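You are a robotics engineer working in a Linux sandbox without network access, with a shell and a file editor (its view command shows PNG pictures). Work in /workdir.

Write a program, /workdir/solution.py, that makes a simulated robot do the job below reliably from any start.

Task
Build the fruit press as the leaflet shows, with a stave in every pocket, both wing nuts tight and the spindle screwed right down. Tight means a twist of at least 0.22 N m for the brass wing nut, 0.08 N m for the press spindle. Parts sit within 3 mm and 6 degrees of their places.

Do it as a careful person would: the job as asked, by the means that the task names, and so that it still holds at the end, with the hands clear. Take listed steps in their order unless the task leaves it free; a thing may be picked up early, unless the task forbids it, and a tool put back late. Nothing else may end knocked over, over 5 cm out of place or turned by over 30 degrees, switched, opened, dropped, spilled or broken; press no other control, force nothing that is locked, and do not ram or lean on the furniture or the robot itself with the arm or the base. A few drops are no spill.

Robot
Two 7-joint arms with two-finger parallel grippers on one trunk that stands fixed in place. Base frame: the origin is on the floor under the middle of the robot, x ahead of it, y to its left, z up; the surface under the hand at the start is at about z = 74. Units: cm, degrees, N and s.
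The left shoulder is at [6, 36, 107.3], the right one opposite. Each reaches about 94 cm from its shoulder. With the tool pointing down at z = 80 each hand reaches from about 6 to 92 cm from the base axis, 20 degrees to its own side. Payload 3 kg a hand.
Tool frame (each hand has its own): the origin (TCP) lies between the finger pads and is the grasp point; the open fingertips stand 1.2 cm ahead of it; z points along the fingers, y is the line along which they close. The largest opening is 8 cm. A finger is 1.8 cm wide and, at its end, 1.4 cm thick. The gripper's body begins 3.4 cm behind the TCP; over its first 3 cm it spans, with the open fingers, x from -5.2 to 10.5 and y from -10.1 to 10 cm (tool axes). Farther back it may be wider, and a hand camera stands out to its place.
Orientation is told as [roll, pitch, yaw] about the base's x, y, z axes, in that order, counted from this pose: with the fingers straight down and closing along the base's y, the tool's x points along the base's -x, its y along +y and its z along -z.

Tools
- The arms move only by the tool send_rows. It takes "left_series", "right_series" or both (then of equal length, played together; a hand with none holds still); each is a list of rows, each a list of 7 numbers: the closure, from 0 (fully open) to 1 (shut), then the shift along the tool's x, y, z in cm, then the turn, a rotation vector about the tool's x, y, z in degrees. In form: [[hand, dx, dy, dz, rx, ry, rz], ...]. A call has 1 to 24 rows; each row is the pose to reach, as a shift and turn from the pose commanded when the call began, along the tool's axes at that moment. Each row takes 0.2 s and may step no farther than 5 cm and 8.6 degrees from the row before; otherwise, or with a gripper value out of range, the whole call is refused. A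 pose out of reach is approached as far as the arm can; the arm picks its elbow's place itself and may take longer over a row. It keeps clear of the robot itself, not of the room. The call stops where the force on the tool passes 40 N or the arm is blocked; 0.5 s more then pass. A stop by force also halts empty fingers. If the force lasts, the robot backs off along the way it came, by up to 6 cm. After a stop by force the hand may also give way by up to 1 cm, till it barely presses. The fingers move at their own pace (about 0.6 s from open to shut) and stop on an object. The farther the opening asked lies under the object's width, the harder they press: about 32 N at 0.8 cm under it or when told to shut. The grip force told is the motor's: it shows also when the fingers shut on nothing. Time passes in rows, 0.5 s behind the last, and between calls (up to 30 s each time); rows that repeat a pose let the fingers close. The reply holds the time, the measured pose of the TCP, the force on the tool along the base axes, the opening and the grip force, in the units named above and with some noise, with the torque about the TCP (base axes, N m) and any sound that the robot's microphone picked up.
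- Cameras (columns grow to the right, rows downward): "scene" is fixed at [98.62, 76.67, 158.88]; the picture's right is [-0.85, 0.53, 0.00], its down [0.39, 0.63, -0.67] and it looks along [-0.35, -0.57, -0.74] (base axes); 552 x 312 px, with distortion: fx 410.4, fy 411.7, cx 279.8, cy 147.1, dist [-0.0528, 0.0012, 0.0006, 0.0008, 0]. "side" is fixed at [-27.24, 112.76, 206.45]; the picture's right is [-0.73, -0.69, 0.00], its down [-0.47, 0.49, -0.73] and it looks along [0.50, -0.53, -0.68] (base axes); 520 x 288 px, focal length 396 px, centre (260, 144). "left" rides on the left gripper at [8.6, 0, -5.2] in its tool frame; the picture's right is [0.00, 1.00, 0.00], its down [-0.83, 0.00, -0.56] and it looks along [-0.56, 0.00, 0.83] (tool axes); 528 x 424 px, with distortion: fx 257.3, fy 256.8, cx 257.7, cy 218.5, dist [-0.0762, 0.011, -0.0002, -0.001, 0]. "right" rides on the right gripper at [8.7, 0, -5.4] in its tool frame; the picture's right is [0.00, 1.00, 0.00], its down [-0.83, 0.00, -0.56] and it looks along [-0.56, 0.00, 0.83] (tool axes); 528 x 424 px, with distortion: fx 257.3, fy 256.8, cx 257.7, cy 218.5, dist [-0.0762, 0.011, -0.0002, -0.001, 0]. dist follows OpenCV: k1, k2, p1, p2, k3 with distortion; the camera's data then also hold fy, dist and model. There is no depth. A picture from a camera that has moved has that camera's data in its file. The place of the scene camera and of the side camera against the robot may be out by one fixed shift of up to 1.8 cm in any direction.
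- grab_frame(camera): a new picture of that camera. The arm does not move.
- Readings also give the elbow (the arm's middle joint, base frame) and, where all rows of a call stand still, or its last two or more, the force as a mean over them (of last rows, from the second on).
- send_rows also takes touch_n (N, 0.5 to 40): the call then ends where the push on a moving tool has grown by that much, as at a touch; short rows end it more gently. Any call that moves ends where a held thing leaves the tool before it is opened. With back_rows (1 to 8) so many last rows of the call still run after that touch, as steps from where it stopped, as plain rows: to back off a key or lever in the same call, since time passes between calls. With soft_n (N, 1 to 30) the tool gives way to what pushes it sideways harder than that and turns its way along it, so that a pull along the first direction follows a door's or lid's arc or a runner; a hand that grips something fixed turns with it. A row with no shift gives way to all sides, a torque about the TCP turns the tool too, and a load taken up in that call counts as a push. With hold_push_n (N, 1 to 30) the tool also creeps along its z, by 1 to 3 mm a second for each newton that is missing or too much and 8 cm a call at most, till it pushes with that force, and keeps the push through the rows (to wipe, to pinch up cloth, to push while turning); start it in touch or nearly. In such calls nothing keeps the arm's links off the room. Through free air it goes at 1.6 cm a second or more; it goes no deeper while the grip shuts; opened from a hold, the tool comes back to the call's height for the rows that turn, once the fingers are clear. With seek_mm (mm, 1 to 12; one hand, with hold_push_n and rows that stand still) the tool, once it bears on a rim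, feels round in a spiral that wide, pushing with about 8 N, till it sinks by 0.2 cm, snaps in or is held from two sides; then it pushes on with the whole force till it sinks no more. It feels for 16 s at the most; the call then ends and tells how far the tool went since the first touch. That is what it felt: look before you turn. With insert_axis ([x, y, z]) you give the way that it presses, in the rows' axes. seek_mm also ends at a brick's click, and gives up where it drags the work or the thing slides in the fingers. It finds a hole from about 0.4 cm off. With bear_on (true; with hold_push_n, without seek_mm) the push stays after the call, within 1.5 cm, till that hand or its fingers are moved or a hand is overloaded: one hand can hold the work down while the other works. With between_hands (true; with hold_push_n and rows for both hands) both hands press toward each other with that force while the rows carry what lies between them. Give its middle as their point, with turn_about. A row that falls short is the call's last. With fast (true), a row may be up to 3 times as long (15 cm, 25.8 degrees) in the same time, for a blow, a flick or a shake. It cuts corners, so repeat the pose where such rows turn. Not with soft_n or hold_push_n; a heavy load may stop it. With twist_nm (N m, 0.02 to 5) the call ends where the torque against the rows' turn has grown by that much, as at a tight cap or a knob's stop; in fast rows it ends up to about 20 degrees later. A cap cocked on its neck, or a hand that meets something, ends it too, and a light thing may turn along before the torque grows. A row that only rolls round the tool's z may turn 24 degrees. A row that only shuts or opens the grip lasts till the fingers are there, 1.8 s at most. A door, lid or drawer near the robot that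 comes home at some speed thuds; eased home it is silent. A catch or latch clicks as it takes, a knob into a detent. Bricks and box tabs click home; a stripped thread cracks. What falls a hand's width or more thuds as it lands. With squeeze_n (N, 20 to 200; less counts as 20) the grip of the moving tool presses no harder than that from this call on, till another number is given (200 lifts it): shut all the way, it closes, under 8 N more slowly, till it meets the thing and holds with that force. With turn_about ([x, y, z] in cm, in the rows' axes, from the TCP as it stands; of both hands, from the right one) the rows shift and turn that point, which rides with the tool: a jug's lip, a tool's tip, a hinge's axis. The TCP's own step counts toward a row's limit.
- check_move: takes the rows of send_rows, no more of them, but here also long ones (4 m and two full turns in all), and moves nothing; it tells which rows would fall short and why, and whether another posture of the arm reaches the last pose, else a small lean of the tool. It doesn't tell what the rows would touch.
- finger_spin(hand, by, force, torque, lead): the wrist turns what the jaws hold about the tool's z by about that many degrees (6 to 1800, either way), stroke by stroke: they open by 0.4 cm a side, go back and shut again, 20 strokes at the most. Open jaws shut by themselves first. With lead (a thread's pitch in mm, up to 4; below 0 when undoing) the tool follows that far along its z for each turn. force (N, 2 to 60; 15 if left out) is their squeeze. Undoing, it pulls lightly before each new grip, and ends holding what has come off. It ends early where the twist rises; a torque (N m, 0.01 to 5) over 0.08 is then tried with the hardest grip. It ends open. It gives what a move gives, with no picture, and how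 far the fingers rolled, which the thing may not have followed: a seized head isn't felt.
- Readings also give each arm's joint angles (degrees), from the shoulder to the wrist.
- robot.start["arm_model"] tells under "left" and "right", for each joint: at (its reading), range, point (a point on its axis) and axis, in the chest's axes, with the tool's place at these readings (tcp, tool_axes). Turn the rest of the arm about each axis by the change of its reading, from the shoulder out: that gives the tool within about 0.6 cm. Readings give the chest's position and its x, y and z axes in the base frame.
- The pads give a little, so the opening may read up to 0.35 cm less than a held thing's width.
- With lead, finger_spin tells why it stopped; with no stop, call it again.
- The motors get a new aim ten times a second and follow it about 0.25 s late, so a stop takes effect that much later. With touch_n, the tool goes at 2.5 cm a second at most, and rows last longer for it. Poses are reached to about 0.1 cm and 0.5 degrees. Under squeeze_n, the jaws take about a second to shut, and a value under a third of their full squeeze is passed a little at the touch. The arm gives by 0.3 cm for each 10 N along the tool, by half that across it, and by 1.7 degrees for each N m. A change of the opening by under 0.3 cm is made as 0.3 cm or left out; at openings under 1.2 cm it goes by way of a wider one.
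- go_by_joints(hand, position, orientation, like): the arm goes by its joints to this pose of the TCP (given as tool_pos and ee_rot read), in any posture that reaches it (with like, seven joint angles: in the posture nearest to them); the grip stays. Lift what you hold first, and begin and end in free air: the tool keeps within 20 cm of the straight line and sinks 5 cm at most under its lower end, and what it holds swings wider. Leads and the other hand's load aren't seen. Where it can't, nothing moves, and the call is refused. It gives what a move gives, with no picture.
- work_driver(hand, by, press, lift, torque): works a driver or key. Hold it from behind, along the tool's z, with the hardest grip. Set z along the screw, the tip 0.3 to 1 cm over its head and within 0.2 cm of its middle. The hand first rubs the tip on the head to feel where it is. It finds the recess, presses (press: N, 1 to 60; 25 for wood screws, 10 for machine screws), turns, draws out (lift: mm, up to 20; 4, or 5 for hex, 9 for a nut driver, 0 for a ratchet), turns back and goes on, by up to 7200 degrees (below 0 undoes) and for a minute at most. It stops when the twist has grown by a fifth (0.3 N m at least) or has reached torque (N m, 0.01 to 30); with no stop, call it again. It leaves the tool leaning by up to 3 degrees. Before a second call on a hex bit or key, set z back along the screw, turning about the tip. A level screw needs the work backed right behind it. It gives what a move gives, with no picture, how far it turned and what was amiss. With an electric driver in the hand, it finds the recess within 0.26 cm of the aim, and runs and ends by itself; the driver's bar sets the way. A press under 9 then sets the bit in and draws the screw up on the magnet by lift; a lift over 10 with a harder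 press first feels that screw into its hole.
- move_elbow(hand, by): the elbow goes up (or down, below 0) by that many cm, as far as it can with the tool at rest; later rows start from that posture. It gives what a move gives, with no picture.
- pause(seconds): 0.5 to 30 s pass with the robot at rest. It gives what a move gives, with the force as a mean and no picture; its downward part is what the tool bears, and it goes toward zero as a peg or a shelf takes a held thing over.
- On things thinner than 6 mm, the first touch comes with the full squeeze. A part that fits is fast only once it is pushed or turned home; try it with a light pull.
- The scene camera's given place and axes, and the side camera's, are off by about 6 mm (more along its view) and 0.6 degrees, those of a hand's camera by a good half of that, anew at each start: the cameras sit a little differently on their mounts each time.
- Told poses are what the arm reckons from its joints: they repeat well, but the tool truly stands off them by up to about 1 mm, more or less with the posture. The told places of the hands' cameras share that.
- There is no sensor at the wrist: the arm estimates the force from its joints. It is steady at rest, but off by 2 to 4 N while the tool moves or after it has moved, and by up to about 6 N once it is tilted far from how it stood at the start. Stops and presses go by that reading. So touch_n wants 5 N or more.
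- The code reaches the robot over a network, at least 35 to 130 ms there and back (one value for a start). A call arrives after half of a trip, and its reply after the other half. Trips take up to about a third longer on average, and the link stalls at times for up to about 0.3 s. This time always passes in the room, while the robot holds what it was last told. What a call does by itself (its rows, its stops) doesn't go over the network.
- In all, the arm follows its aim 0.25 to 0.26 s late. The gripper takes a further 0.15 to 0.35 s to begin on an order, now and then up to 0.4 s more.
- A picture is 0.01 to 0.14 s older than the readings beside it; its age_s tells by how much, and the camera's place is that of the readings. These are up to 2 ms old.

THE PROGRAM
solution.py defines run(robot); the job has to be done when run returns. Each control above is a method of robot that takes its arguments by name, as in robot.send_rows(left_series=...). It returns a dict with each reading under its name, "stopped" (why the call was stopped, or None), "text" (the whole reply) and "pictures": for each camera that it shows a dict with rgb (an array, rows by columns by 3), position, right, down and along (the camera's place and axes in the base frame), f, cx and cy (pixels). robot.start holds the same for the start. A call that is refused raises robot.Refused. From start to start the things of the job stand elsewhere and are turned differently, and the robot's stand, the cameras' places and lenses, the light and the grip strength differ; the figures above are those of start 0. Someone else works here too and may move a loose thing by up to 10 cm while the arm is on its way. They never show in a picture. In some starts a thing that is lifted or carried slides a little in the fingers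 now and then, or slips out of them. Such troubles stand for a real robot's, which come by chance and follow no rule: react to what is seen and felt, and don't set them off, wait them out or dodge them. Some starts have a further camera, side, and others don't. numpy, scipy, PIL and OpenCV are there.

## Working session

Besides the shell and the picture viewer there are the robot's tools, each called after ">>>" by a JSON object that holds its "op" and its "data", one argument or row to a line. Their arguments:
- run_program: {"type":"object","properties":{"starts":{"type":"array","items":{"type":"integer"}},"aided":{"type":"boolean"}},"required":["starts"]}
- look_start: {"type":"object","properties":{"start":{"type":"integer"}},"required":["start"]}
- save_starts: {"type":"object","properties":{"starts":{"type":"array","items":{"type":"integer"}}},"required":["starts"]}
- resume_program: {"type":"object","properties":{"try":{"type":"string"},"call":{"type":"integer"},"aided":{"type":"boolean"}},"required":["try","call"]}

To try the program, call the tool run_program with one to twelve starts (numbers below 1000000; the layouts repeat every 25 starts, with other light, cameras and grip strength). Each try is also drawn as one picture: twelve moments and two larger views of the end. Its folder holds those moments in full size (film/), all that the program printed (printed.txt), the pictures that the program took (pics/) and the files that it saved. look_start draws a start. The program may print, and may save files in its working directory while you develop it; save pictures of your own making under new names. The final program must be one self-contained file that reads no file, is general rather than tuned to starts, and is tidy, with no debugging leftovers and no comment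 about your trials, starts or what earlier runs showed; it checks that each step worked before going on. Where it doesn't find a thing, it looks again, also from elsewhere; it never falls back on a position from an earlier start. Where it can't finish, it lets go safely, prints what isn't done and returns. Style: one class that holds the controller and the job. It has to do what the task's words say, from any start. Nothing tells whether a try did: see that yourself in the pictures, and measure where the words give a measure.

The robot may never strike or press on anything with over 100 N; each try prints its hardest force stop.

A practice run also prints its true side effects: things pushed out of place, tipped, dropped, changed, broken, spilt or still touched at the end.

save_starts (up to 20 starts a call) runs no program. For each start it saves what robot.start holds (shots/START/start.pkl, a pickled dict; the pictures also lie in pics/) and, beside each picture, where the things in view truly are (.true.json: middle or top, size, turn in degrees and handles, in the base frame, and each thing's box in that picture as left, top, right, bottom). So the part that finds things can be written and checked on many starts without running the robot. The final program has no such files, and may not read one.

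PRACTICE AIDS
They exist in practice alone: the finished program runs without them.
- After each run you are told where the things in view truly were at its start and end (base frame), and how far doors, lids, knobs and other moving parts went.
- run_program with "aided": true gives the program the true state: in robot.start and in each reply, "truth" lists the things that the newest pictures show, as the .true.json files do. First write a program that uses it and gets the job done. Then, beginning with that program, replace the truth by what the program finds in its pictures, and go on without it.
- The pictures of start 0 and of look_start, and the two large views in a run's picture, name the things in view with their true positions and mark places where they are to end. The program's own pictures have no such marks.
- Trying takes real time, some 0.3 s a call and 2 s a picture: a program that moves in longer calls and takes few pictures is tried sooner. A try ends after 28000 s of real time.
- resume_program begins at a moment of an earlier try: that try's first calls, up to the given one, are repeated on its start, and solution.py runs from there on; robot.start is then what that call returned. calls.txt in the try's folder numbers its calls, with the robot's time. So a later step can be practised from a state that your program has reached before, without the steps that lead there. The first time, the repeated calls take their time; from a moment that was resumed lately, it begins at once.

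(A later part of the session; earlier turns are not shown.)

View /workdir/tmp/a.png

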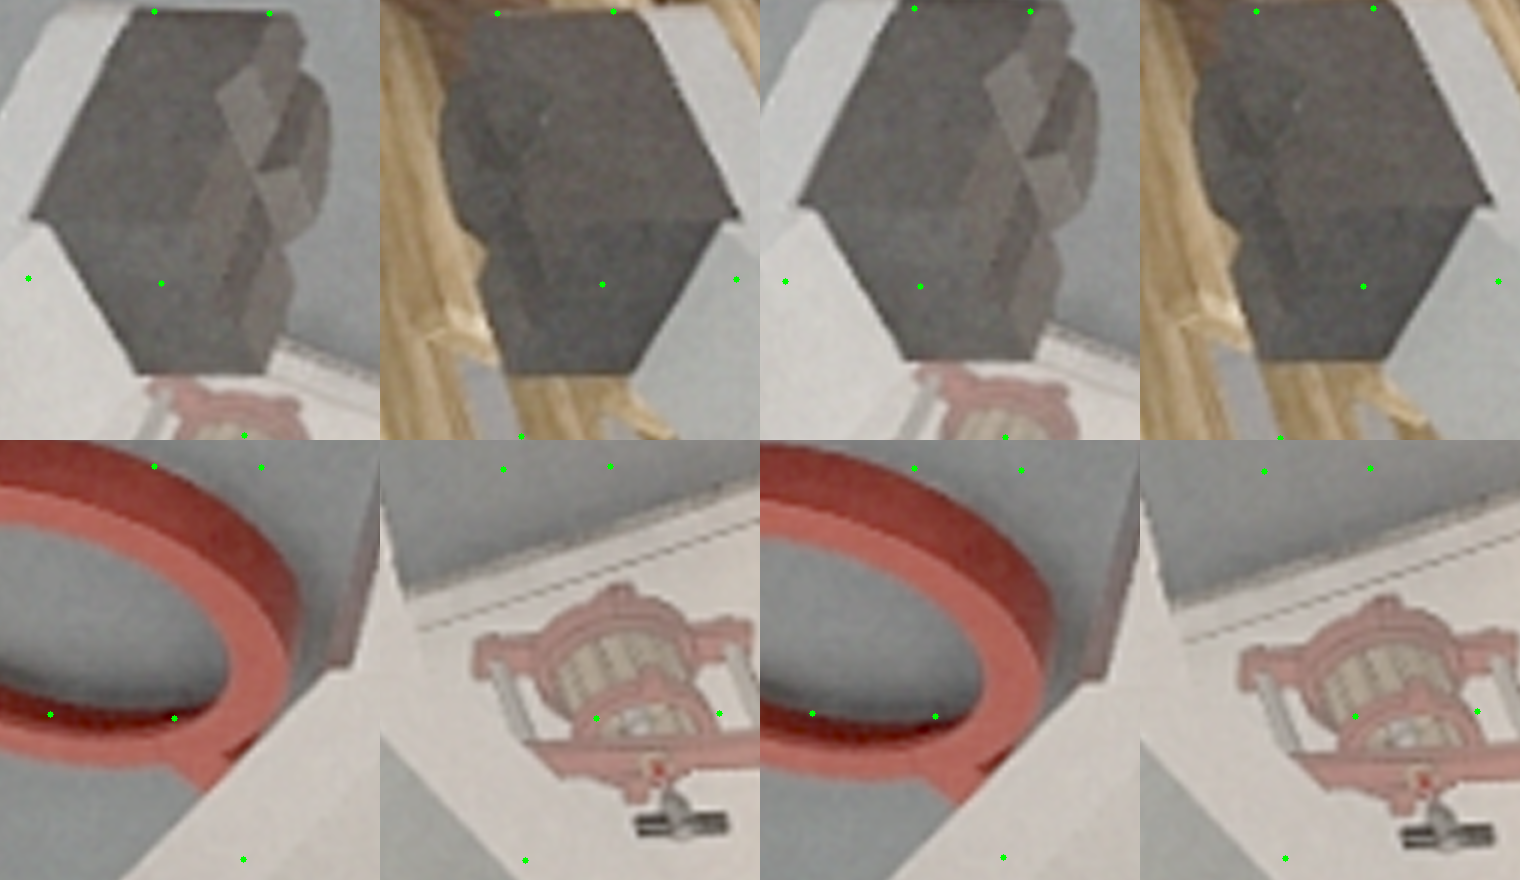

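```bash
cd /workdir && wc -l src/*.py && cat mk.sh && cat src/1_geometry.py src/2_shapes.py
```

```text
   89 src/1_geometry.py
  221 src/2_shapes.py
  215 src/3_vision.py
  110 src/4_room.py
  146 src/5_arms.py
  168 src/6_eyes.py
  125 src/7_handling.py
  140 src/8_job.py
 1214 total
#!/bin/bash
# mk.sh [experiment]: builds solution.py; with an experiment file adds tracing
cd /workdir; if [ -z "$1" ]; then cat src/[0-9]*.py > solution.py; else cat src/[0-9]*.py dev/trace.py "$@" > solution.py; fi; python3 -m py_compile solution.py && wc -l solution.py
"""Builds the fruit press: pan, drain plate, twelve staves, hoop, pressure plate, beam, wing nuts, spindle.

Lengths are in cm and angles in degrees. A pose is a 4 x 4 matrix. A part's frame has its origin
in the middle of its underside and z up, as it sits in the finished press.
"""
import math
from types import SimpleNamespace

import cv2
import numpy as np
from scipy.ndimage import gaussian_filter1d, median_filter
from scipy.spatial.transform import Rotation

TABLE = 74.0
UP = np.array([0.0, 0.0, 1.0])
TOOL_DOWN = np.diag([-1.0, 1.0, -1.0])


# ---------------------------------------------------------------- poses

def rotation(vector):
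    return Rotation.from_rotvec(vector, degrees=True).as_matrix()


def rotvec(matrix):
    return Rotation.from_matrix(matrix[:3, :3]).as_rotvec(degrees=True)


def frame(position=(0, 0, 0), axes=None):
    pose = np.eye(4)
    pose[:3, 3] = position
    if axes is not None:
        pose[:3, :3] = axes
    return pose


def upright(x=0.0, y=0.0, z=0.0, yaw=0.0):
    return frame((x, y, z), rotation(UP * yaw))


def tool_at(position, yaw, pitch=0.0):
    """Tool pose; the pitch leans it about the closing line, and above 0 it raises the camera."""
    return frame(position, rotation(UP * yaw) @ rotation((0, pitch, 0)) @ TOOL_DOWN)


def raised(pose, height):
    return frame(UP * height) @ pose


def inverse(pose):
    return frame(-pose[:3, 3] @ pose[:3, :3], pose[:3, :3].T)


def transform(pose, points):
    return np.asarray(points, float) @ pose[:3, :3].T + pose[:3, 3]


def nudged(pose, step, axes=np.eye(3)):
    """The pose shifted by step[:3] and turned about its own origin by step[3:6], along the given axes."""
    return frame(pose[:3, 3] + axes @ step[:3], rotation(axes @ step[3:6]) @ pose[:3, :3])


def between(start, end, share):
    return nudged(start, share * np.r_[end[:3, 3] - start[:3, 3], rotvec(end @ inverse(start))])


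def heading(angle):
    return np.array([math.cos(math.radians(angle)), math.sin(math.radians(angle)), 0.0])


def bearing(vector):
    return math.degrees(math.atan2(vector[1], vector[0]))


def yaw_of(pose):
    return bearing(pose[:3, 1]) - 90


def lean_of(pose):
    return math.degrees(math.acos(min(1.0, abs(pose[2, 2]))))


def wrapped(angle, period=360):
    return (angle + period / 2) % period - period / 2


def apart(pose, other):
    return float(np.linalg.norm(pose[:2, 3] - other[:2, 3]))


# ---------------------------------------------------------------- the parts

POST, POST_SHOULDER, POST_TIP = 11.0, 13.2, 15.4
PAN_FLOOR, PAN_RIM, POCKET_RADIUS = 3.0, 4.6, 5.25
STAVE, RACK_FLOOR, RACK_TOP = 9.0, 0.5, 2.3
DRAIN_TOP, PLATE_TOP, HOOP_TOP, BEAM_TOP, BUSH_TOP = 2.6, 5.35, 1.7, 1.4, 2.4
NUT_TOP, BLOCK_TOP = 1.12, 4.87
THREAD_START, HUB_BOTTOM, HANDLE, SPINDLE_TOP, HUB_RADIUS = 2.0, 4.3, 6.3, 7.0, 1.2
HOOP_LIP, NUT_GRIP, SPINDLE_GRIP = 1.4, 1.45, 6.1
HOOP_SEAT = PAN_FLOOR + STAVE - HOOP_LIP
POCKETS = [upright(*POCKET_RADIUS * heading(15 + 30 * k)[:2], PAN_FLOOR, 105 + 30 * k) for k in range(12)]
SLOTS = [upright(5.4 * (i - 1.5), 5.0 * (j - 1), RACK_FLOOR) for j in range(3) for i in range(4)]
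SPINDLE_LYING = frame((0, HANDLE, HUB_RADIUS), rotation((90, 0, 0)))


# An edge is a row of nine numbers: a point, its tangent, and the normal along which the colour fades.

def line(start, end, normal, count, trim=0.2):
    start, end = np.array(start, float), np.array(end, float)
    points = start + np.linspace(trim, 1 - trim, count)[:, None] * (end - start)
    return np.c_[points, np.tile((end - start) / np.linalg.norm(end - start), (count, 1)), np.tile(normal, (count, 1))]


def circle(radius, z, sign, count, x=0.0):
    outward = np.array([heading(360 * (k + 0.5) / count) for k in range(count)])
    return np.c_[outward * radius + (x, 0, z), np.cross(UP, outward), outward * sign]


def rectangle(dx, dy, z, sign, count_x, count_y, x=0.0):
    sides = [line((x - dx, s * dy, z), (x + dx, s * dy, z), (0, s * sign, 0), count_x, 0.6 / max(count_x, 1)) for s in (1, -1)]
    ends = [line((x + s * dx, -dy, z), (x + s * dx, dy, z), (s * sign, 0, 0), count_y, 0.6 / count_y) for s in (1, -1)]
    return np.vstack(sides + ends)


def placed(pose, edges):
    return np.c_[transform(pose, edges[:, :3]), edges[:, 3:6] @ pose[:3, :3].T, edges[:, 6:] @ pose[:3, :3].T]


def corners(dx, dy, z):
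    return [(sx * dx, sy * dy, z) for sx in (1, -1) for sy in (1, -1)]


def outline(vertices, eye, spacing=0.45, shortest=0.5):
    """The silhouette of a convex body as it is seen from the eye."""
    vertices = np.array(vertices, float)
    middle = vertices.mean(0)
    local = (vertices - eye) @ np.linalg.svd((middle - eye)[None])[2].T
    ring = vertices[cv2.convexHull(np.float32(local[:, 1:] / local[:, :1]), returnPoints=False).ravel()]
    edges = []
    for start, end in zip(ring, np.roll(ring, 1, 0)):
        normal, length = np.cross(end - start, start - eye), np.linalg.norm(end - start)
        if length > shortest:
            count = max(2, round(length / spacing))
            edges.append(line(start, end, normal / np.linalg.norm(normal) * np.sign(normal @ (start - middle)), count, 0.6 / count))
    return np.vstack(edges)


WING = [(0.75, 0.2), (1.4, 0.55), (1.7, 1.1), (1.7, 2.04), (1.25, 2.04), (0.75, NUT_TOP)]
HANDLE_CORNERS = corners(3.9, 0.4, HANDLE - 0.6) + corners(3.9, 0.6, HANDLE - 0.4) + corners(3.9, 0.6, HANDLE + 0.4) + corners(3.9, 0.4, HANDLE + 0.6)
STAVE_CORNERS = corners(0.95, 0.3, 0) + corners(1.1, 0.45, 0.25) + corners(1.1, 0.45, STAVE - 0.25) + corners(0.95, 0.3, STAVE)


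def flanks(radius, bottom, top, eye, count):
    """The two straight sides of an upright cylinder as it is seen from the eye."""
    spread = math.degrees(math.acos(min(1.0, radius / max(np.linalg.norm(eye[:2]), 1e-6))))
    sides = [heading(bearing(eye) + s * spread) for s in (1, -1)]
    return np.vstack([line(radius * n + UP * bottom, radius * n + UP * top, n, count, 0.1) for n in sides])


def end_arc(radius, z, sign, eye, count):
    """The part of an upright cylinder's upper or lower end that is turned to the eye."""
    edges = circle(radius, z, 1, count)
    edges = edges[((eye - edges[:, :3]) * edges[:, 6:]).sum(1) > 0.3 * np.linalg.norm(eye[:2])]
    edges[:, 6:] = sign * UP
    return edges


def unhidden(edges, eye, low, high):
    """Those of the edges that a box does not hide from the eye."""
    shares = (np.array([low, high])[:, None] - eye) / (edges[:, :3] - eye + 1e-9)
    enters, leaves = shares.min(0).max(1), shares.max(0).min(1)
    return edges[(enters > leaves) | (enters > 0.999)]


def facing(edges, eye, sign=1):
    return edges[sign * ((eye - edges[:, :3]) * edges[:, 6:]).sum(1) > 0]


def pan_edges(empty):
    """The sharp edges of the pan's rim and of the pockets that are still empty."""
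    z = PAN_RIM - PAN_FLOOR
    pocket = np.vstack([rectangle(1.12, 0.47, z, -1, 4, 2)] + [line((-1.1, y, z), (1.1, y, z), (0, y, 0), 3) for y in (0.81, -0.86)])
    return np.vstack([placed(POCKETS[k], pocket) for k in empty] + [circle(7.18, PAN_RIM - 0.41, -1, 48)])


def post_edges(eye, bare):
    """The sides of the posts and, while they are bare, their shoulders and studs."""
    def post(eye):
        top = [facing(circle(0.89, POST_SHOULDER, 1, 16), eye), flanks(0.385, POST_SHOULDER + 0.8, POST_TIP - 0.3, eye, 3),
               facing(circle(0.3, POST_TIP, 1, 8), eye, -1)]
        return np.vstack([flanks(0.89, 5, POST_SHOULDER - 0.4, eye, 10)] + top * bare)
    return np.vstack([placed(upright(x), post(eye - (x, 0, 0))) for x in (POST, -POST)])


def edges_of(kind, eye):
    """The edges that a part shows to an eye in its own frame, with the colour channel that shows each set."""
    if kind == "pan":
        rim, arms = circle(7.58, PAN_RIM - 0.45, 1, 72), rectangle(12.7, 1.85, 2.5, 1, 30, 5)
        return [(facing(np.vstack([rim[abs(rim[:, 1]) > 2.2], arms[abs(arms[:, 0]) > 8.3]]), eye, -1), "red")]
    if kind == "drain":
        return [(circle(4.35, 0.4, 1, 48), "any"), (facing(circle(1.75, DRAIN_TOP, 1, 32), eye), "grey")]
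    if kind == "plate":
        far = facing(circle(4.52, 1.28, 1, 60), eye, -1)
        far = far[abs(far[:, :3] @ heading(bearing(eye) + 90)) > 2.2]
        return [(np.vstack([far, facing(circle(4.52, 0.08, 1, 60), eye)]), "yellow"), (circle(1.18, PLATE_TOP - 0.05, 1, 20), "any")]
    if kind == "hoop":
        outer = np.vstack([facing(circle(6.35, HOOP_TOP, 1, 72), eye, -1), facing(circle(6.35, 0, 1, 72), eye)])
        lip = facing(circle(4.88, HOOP_LIP, -1, 60), eye)
        inner = np.vstack([facing(circle(4.88, HOOP_TOP, -1, 60), eye, -1), lip[((eye - lip[:, :3]) * lip[:, 6:]).sum(1) < 0.6 * (eye[2] - HOOP_LIP)]])
        lugs = np.vstack([outline(np.add(corners(1, 0.97, 0.3) + corners(1, 0.97, HOOP_TOP), (x, 0, 0)), eye, 0.25) for x in (7.25, -7.25)])
        return [(np.vstack([outer[abs(outer[:, 1]) > 1.5], inner, lugs[abs(lugs[:, 0]) > 7]]), "red")]
    if kind == "beam":
        far, near = facing(rectangle(12.6, 1.6, BEAM_TOP, 1, 36, 5), eye, -1), facing(rectangle(12.6, 1.6, 0, 1, 36, 5), eye)
        return [(np.vstack([far[abs(far[:, 0]) > 3], near]), "red"),
                (np.vstack([circle(0.46, BEAM_TOP, -1, 8, x) for x in (POST, -POST)]), "R"),
                (np.vstack([circle(1.5, BUSH_TOP, 1, 28), circle(0.88, BUSH_TOP, -1, 16)]), "any")]
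    if kind == "nut":
        body = np.vstack([facing(circle(0.87, 0, 1, 24), eye), facing(circle(0.74, NUT_TOP, 1, 24), eye, -1)])
        wings = np.vstack([outline([(s * x, y, z) for x, z in WING for y in (0.19, -0.19)], eye, 0.25, 0.3) for s in (1, -1)])
        return [(circle(0.42, NUT_TOP, -1, 14), "R"), (np.vstack([body[abs(body[:, 1]) > 0.4], wings[abs(wings[:, 0]) > 0.95]]), "yellow")]
    if kind == "block":
        return [(rectangle(0.8, 0.8, BLOCK_TOP, -1, 5, 5), "R"), (rectangle(3.2, 3.2, BLOCK_TOP, 1, 8, 8), "any")]
    if kind == "stave":
        return [(outline(STAVE_CORNERS, eye), "yellow"), (facing(rectangle(0.95, 0.3, STAVE, 1, 0, 4), eye), "any")]
    if kind == "rack":
        return [(outline(corners(10.35, 6.47, 0) + corners(10.35, 6.47, RACK_TOP), eye, 0.25), "dark")]
    if kind == "spindle":
        handle, bar = outline(HANDLE_CORNERS, eye, 0.3), ((-4, -0.7, HANDLE - 0.6), (4, 0.7, HANDLE + 0.6))
        ends = [end_arc(HUB_RADIUS, HUB_BOTTOM, -1, eye, 24), end_arc(HUB_RADIUS, SPINDLE_TOP, 1, eye, 24), end_arc(0.42, 0, -1, eye, 16)]
        sides = [flanks(HUB_RADIUS, HUB_BOTTOM, HANDLE - 0.6, eye, 5), flanks(0.52, 0.2, THREAD_START, eye, 6)]
        return [(handle[abs(handle[:, 0]) > 1.5], "dark"), (unhidden(np.vstack(ends), eye, *bar), "grey"), (unhidden(np.vstack(sides), eye, *bar), "any")]
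    raise KeyError(kind)


def pattern_of(kind, x, y):
    """A part from above as layers: height over the table, colour class, where that is and where it is not."""
    r, ax, ay = np.hypot(x, y), abs(x), abs(y)
    if kind == "pan":
        arms, spout = (ax > 8) & (ax < 12.5) & (ay < 1.6), (ax < 0.9) & (y > 7.8) & (y < 9.8)
        return [(4.2, "red", r < 7.3, (r > 8.6) & (r < 10) & (ay > 3) & (ax > 2)),
                (2.6, "red", arms, (ax > 9.5) & (ax < 12.5) & (ay > 2.6) & (ay < 4)),
                (3.8, "red", spout, spout[::-1, ::-1])]
    if kind == "hoop":
        lugs = (ax > 6.8) & (ax < 8.2) & (ay < 0.9)
        return [(1.4, "red", (r > 4.9) & (r < 6.3), (r < 3.8) | (r > 7.3) & (r < 8.3) & (ay > 2)),
                (1.4, "red", lugs, (ax > 7.2) & (ax < 8.4) & (ay > 1.7) & (ay < 3))]
    if kind == "beam":
        return [(1.3, "red", (ax > 2) & (ax < 12.3) & (ay < 1.4), (ax < 15) & (ay < 3.6) & ((ax > 13.3) | (ay > 2.5))),
                (2.5, "yellow", (r > 0.9) & (r < 1.5), (r > 2.3) & (r < 3.3))]
    if kind == "plate":
        return [(1.3, "yellow", (r > 2) & (r < 4.4), (r > 5.4) & (r < 6.4))]
    if kind == "drain":
        return [(0.4, "steel", (r > 1.8) & (r < 4.3), (r > 5) & (r < 6.2))]
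    if kind == "nut":
        return [(1.5, "yellow", (r < 0.8) | (ax < 1.7) & (ay < 0.3), (r < 3.4) & ((r > 2.5) | (ay > 1.4)))]
    if kind == "block":
        square = np.maximum(ax, ay)
        return [(BLOCK_TOP, "warm", (square > 1.2) & (square < 3.1), (square > 4.6) & (square < 5.6)),
                (BLOCK_TOP, "hole", square < 0.7, (square > 1.2) & (square < 2.4))]
    if kind == "rack":
        tops = (abs(wrapped(x - 2.7, 5.4)) < 1.1) & (abs(wrapped(y, 5.0)) < 0.45) & (ax < 10) & (ay < 7)
        return [(RACK_TOP, "warm", (ax < 10.2) & (ay < 6.4), (ax < 12.6) & (ay < 8.8) & ((ax > 11.2) | (ay > 7.4))),
                (RACK_FLOOR + STAVE, "yellow", tops, (ax < 13) & (ay < 9) & ~tops)]
    if kind == "leaflet":
        return [(0.5, "steel", (x > 0.5) & (x < 2) & (ay < 20.5), (x > -3) & (x < -1) & (ay < 20.5) | (x > 0) & (x < 2) & (ay > 22) & (ay < 25))]
    handle = (ax > 1.4) & (ax < 3.8) & (ay < 0.55)
    if kind == "lying spindle":
        return [(1.4, "black", handle, (ax < 0.9) & (y > -0.5) & (y < 2) | (ax > 1.9) & (ax < 3.8) & (y > 1.4) & (y < 2.6)),
                (1.4, "steel", (ax < 0.9) & (y > -0.5) & (y < 2) | (ax < 0.5) & (y > 2) & (y < 6.3),
                 (ax > 1.8) & (ax < 3) & (y > -0.5) & (y < 6.3))]
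    if kind == "standing spindle":
        return [(SPINDLE_TOP, "black", handle, (r < 1) | (ax < 3.8) & (ay > 1.5) & (ay < 2.5)),
                (SPINDLE_TOP, "steel", r < 1.1, (r > 1.7) & (r < 2.7))]
    raise KeyError(kind)


SYMMETRY = {"pan": 360, "hoop": 180, "beam": 180, "plate": 0, "drain": 0, "nut": 180, "block": 90, "rack": 180,
            "lying spindle": 360, "standing spindle": 180}


def box_points(low, high, spacing=0.18):
    grid = np.stack(np.meshgrid(*[np.linspace(a, b, math.ceil((b - a) / spacing) + 1) for a, b in zip(low, high)]), -1).reshape(-1, 3)
    return grid[(np.isclose(grid, low) | np.isclose(grid, high)).any(1)]


def tube_points(inner, outer, bottom, top, x=0.0, spacing=0.18):
    def ring(radius, z):
        angles = np.linspace(0, 2 * np.pi, math.ceil(2 * np.pi * radius / spacing) + 2)
        return np.c_[x + radius * np.cos(angles), radius * np.sin(angles), np.full(len(angles), z)]
    return np.vstack([ring(r, z) for r in np.linspace(inner, outer, math.ceil((outer - inner) / spacing) + 1) for z in (bottom, top)]
                     + [ring(outer, z) for z in np.arange(bottom, top, spacing)])


SOLIDS = {name: np.vstack(pieces) for name, pieces in {
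    "pan": [tube_points(4.45, 7.6, 0, PAN_RIM), tube_points(0, 4.45, 0, PAN_FLOOR), box_points((-1, 7, 2), (1, 10.1, 4)),
            box_points((-12.8, -1.9, 0), (12.8, 1.9, 2.6))]
    + [tube_points(0, r, 2.6, top, x) for x in (POST, -POST) for r, top in ((0.9, POST_SHOULDER), (0.4, POST_TIP))],
    "drain": [tube_points(0, 4.35, 0, 0.4), tube_points(0, 1.8, 0, DRAIN_TOP)],
    "plate": [tube_points(0, 4.55, 0, 1.4), tube_points(0, 1.2, 0, PLATE_TOP)],
    "hoop": [tube_points(4.85, 6.4, 0, HOOP_TOP)] + [box_points((x - 1, -1, 0), (x + 1, 1, HOOP_TOP)) for x in (7.35, -7.35)],
    "beam": [box_points((-12.5, -1.6, 0), (12.5, 1.6, BEAM_TOP)), tube_points(0, 1.5, 0, BUSH_TOP)],
    "nut": [tube_points(0, 0.87, 0, NUT_TOP), box_points((-1.72, -0.2, 0.5), (1.72, 0.2, 2.05))],
    "block": [box_points((-3.2, -3.2, 0), (3.2, 3.2, BLOCK_TOP))],
    "rack": [box_points((-10.4, -6.6, 0), (10.4, 6.6, RACK_TOP))],
    "stave": [box_points((-1.1, -0.45, 0), (1.1, 0.45, STAVE))],
    "spindle": [tube_points(0, 0.62, 0, HUB_BOTTOM), tube_points(0, HUB_RADIUS, HUB_BOTTOM, SPINDLE_TOP),
                box_points((-3.9, -0.6, HANDLE - 0.6), (3.9, 0.6, HANDLE + 0.6))],
    "leaflet": [np.array([(x, y, min(1.8 * x, 28)) for x in np.arange(0, 18, 0.18) for y in np.arange(-21.5, 21.5, 0.18)])],
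}.items()}
```

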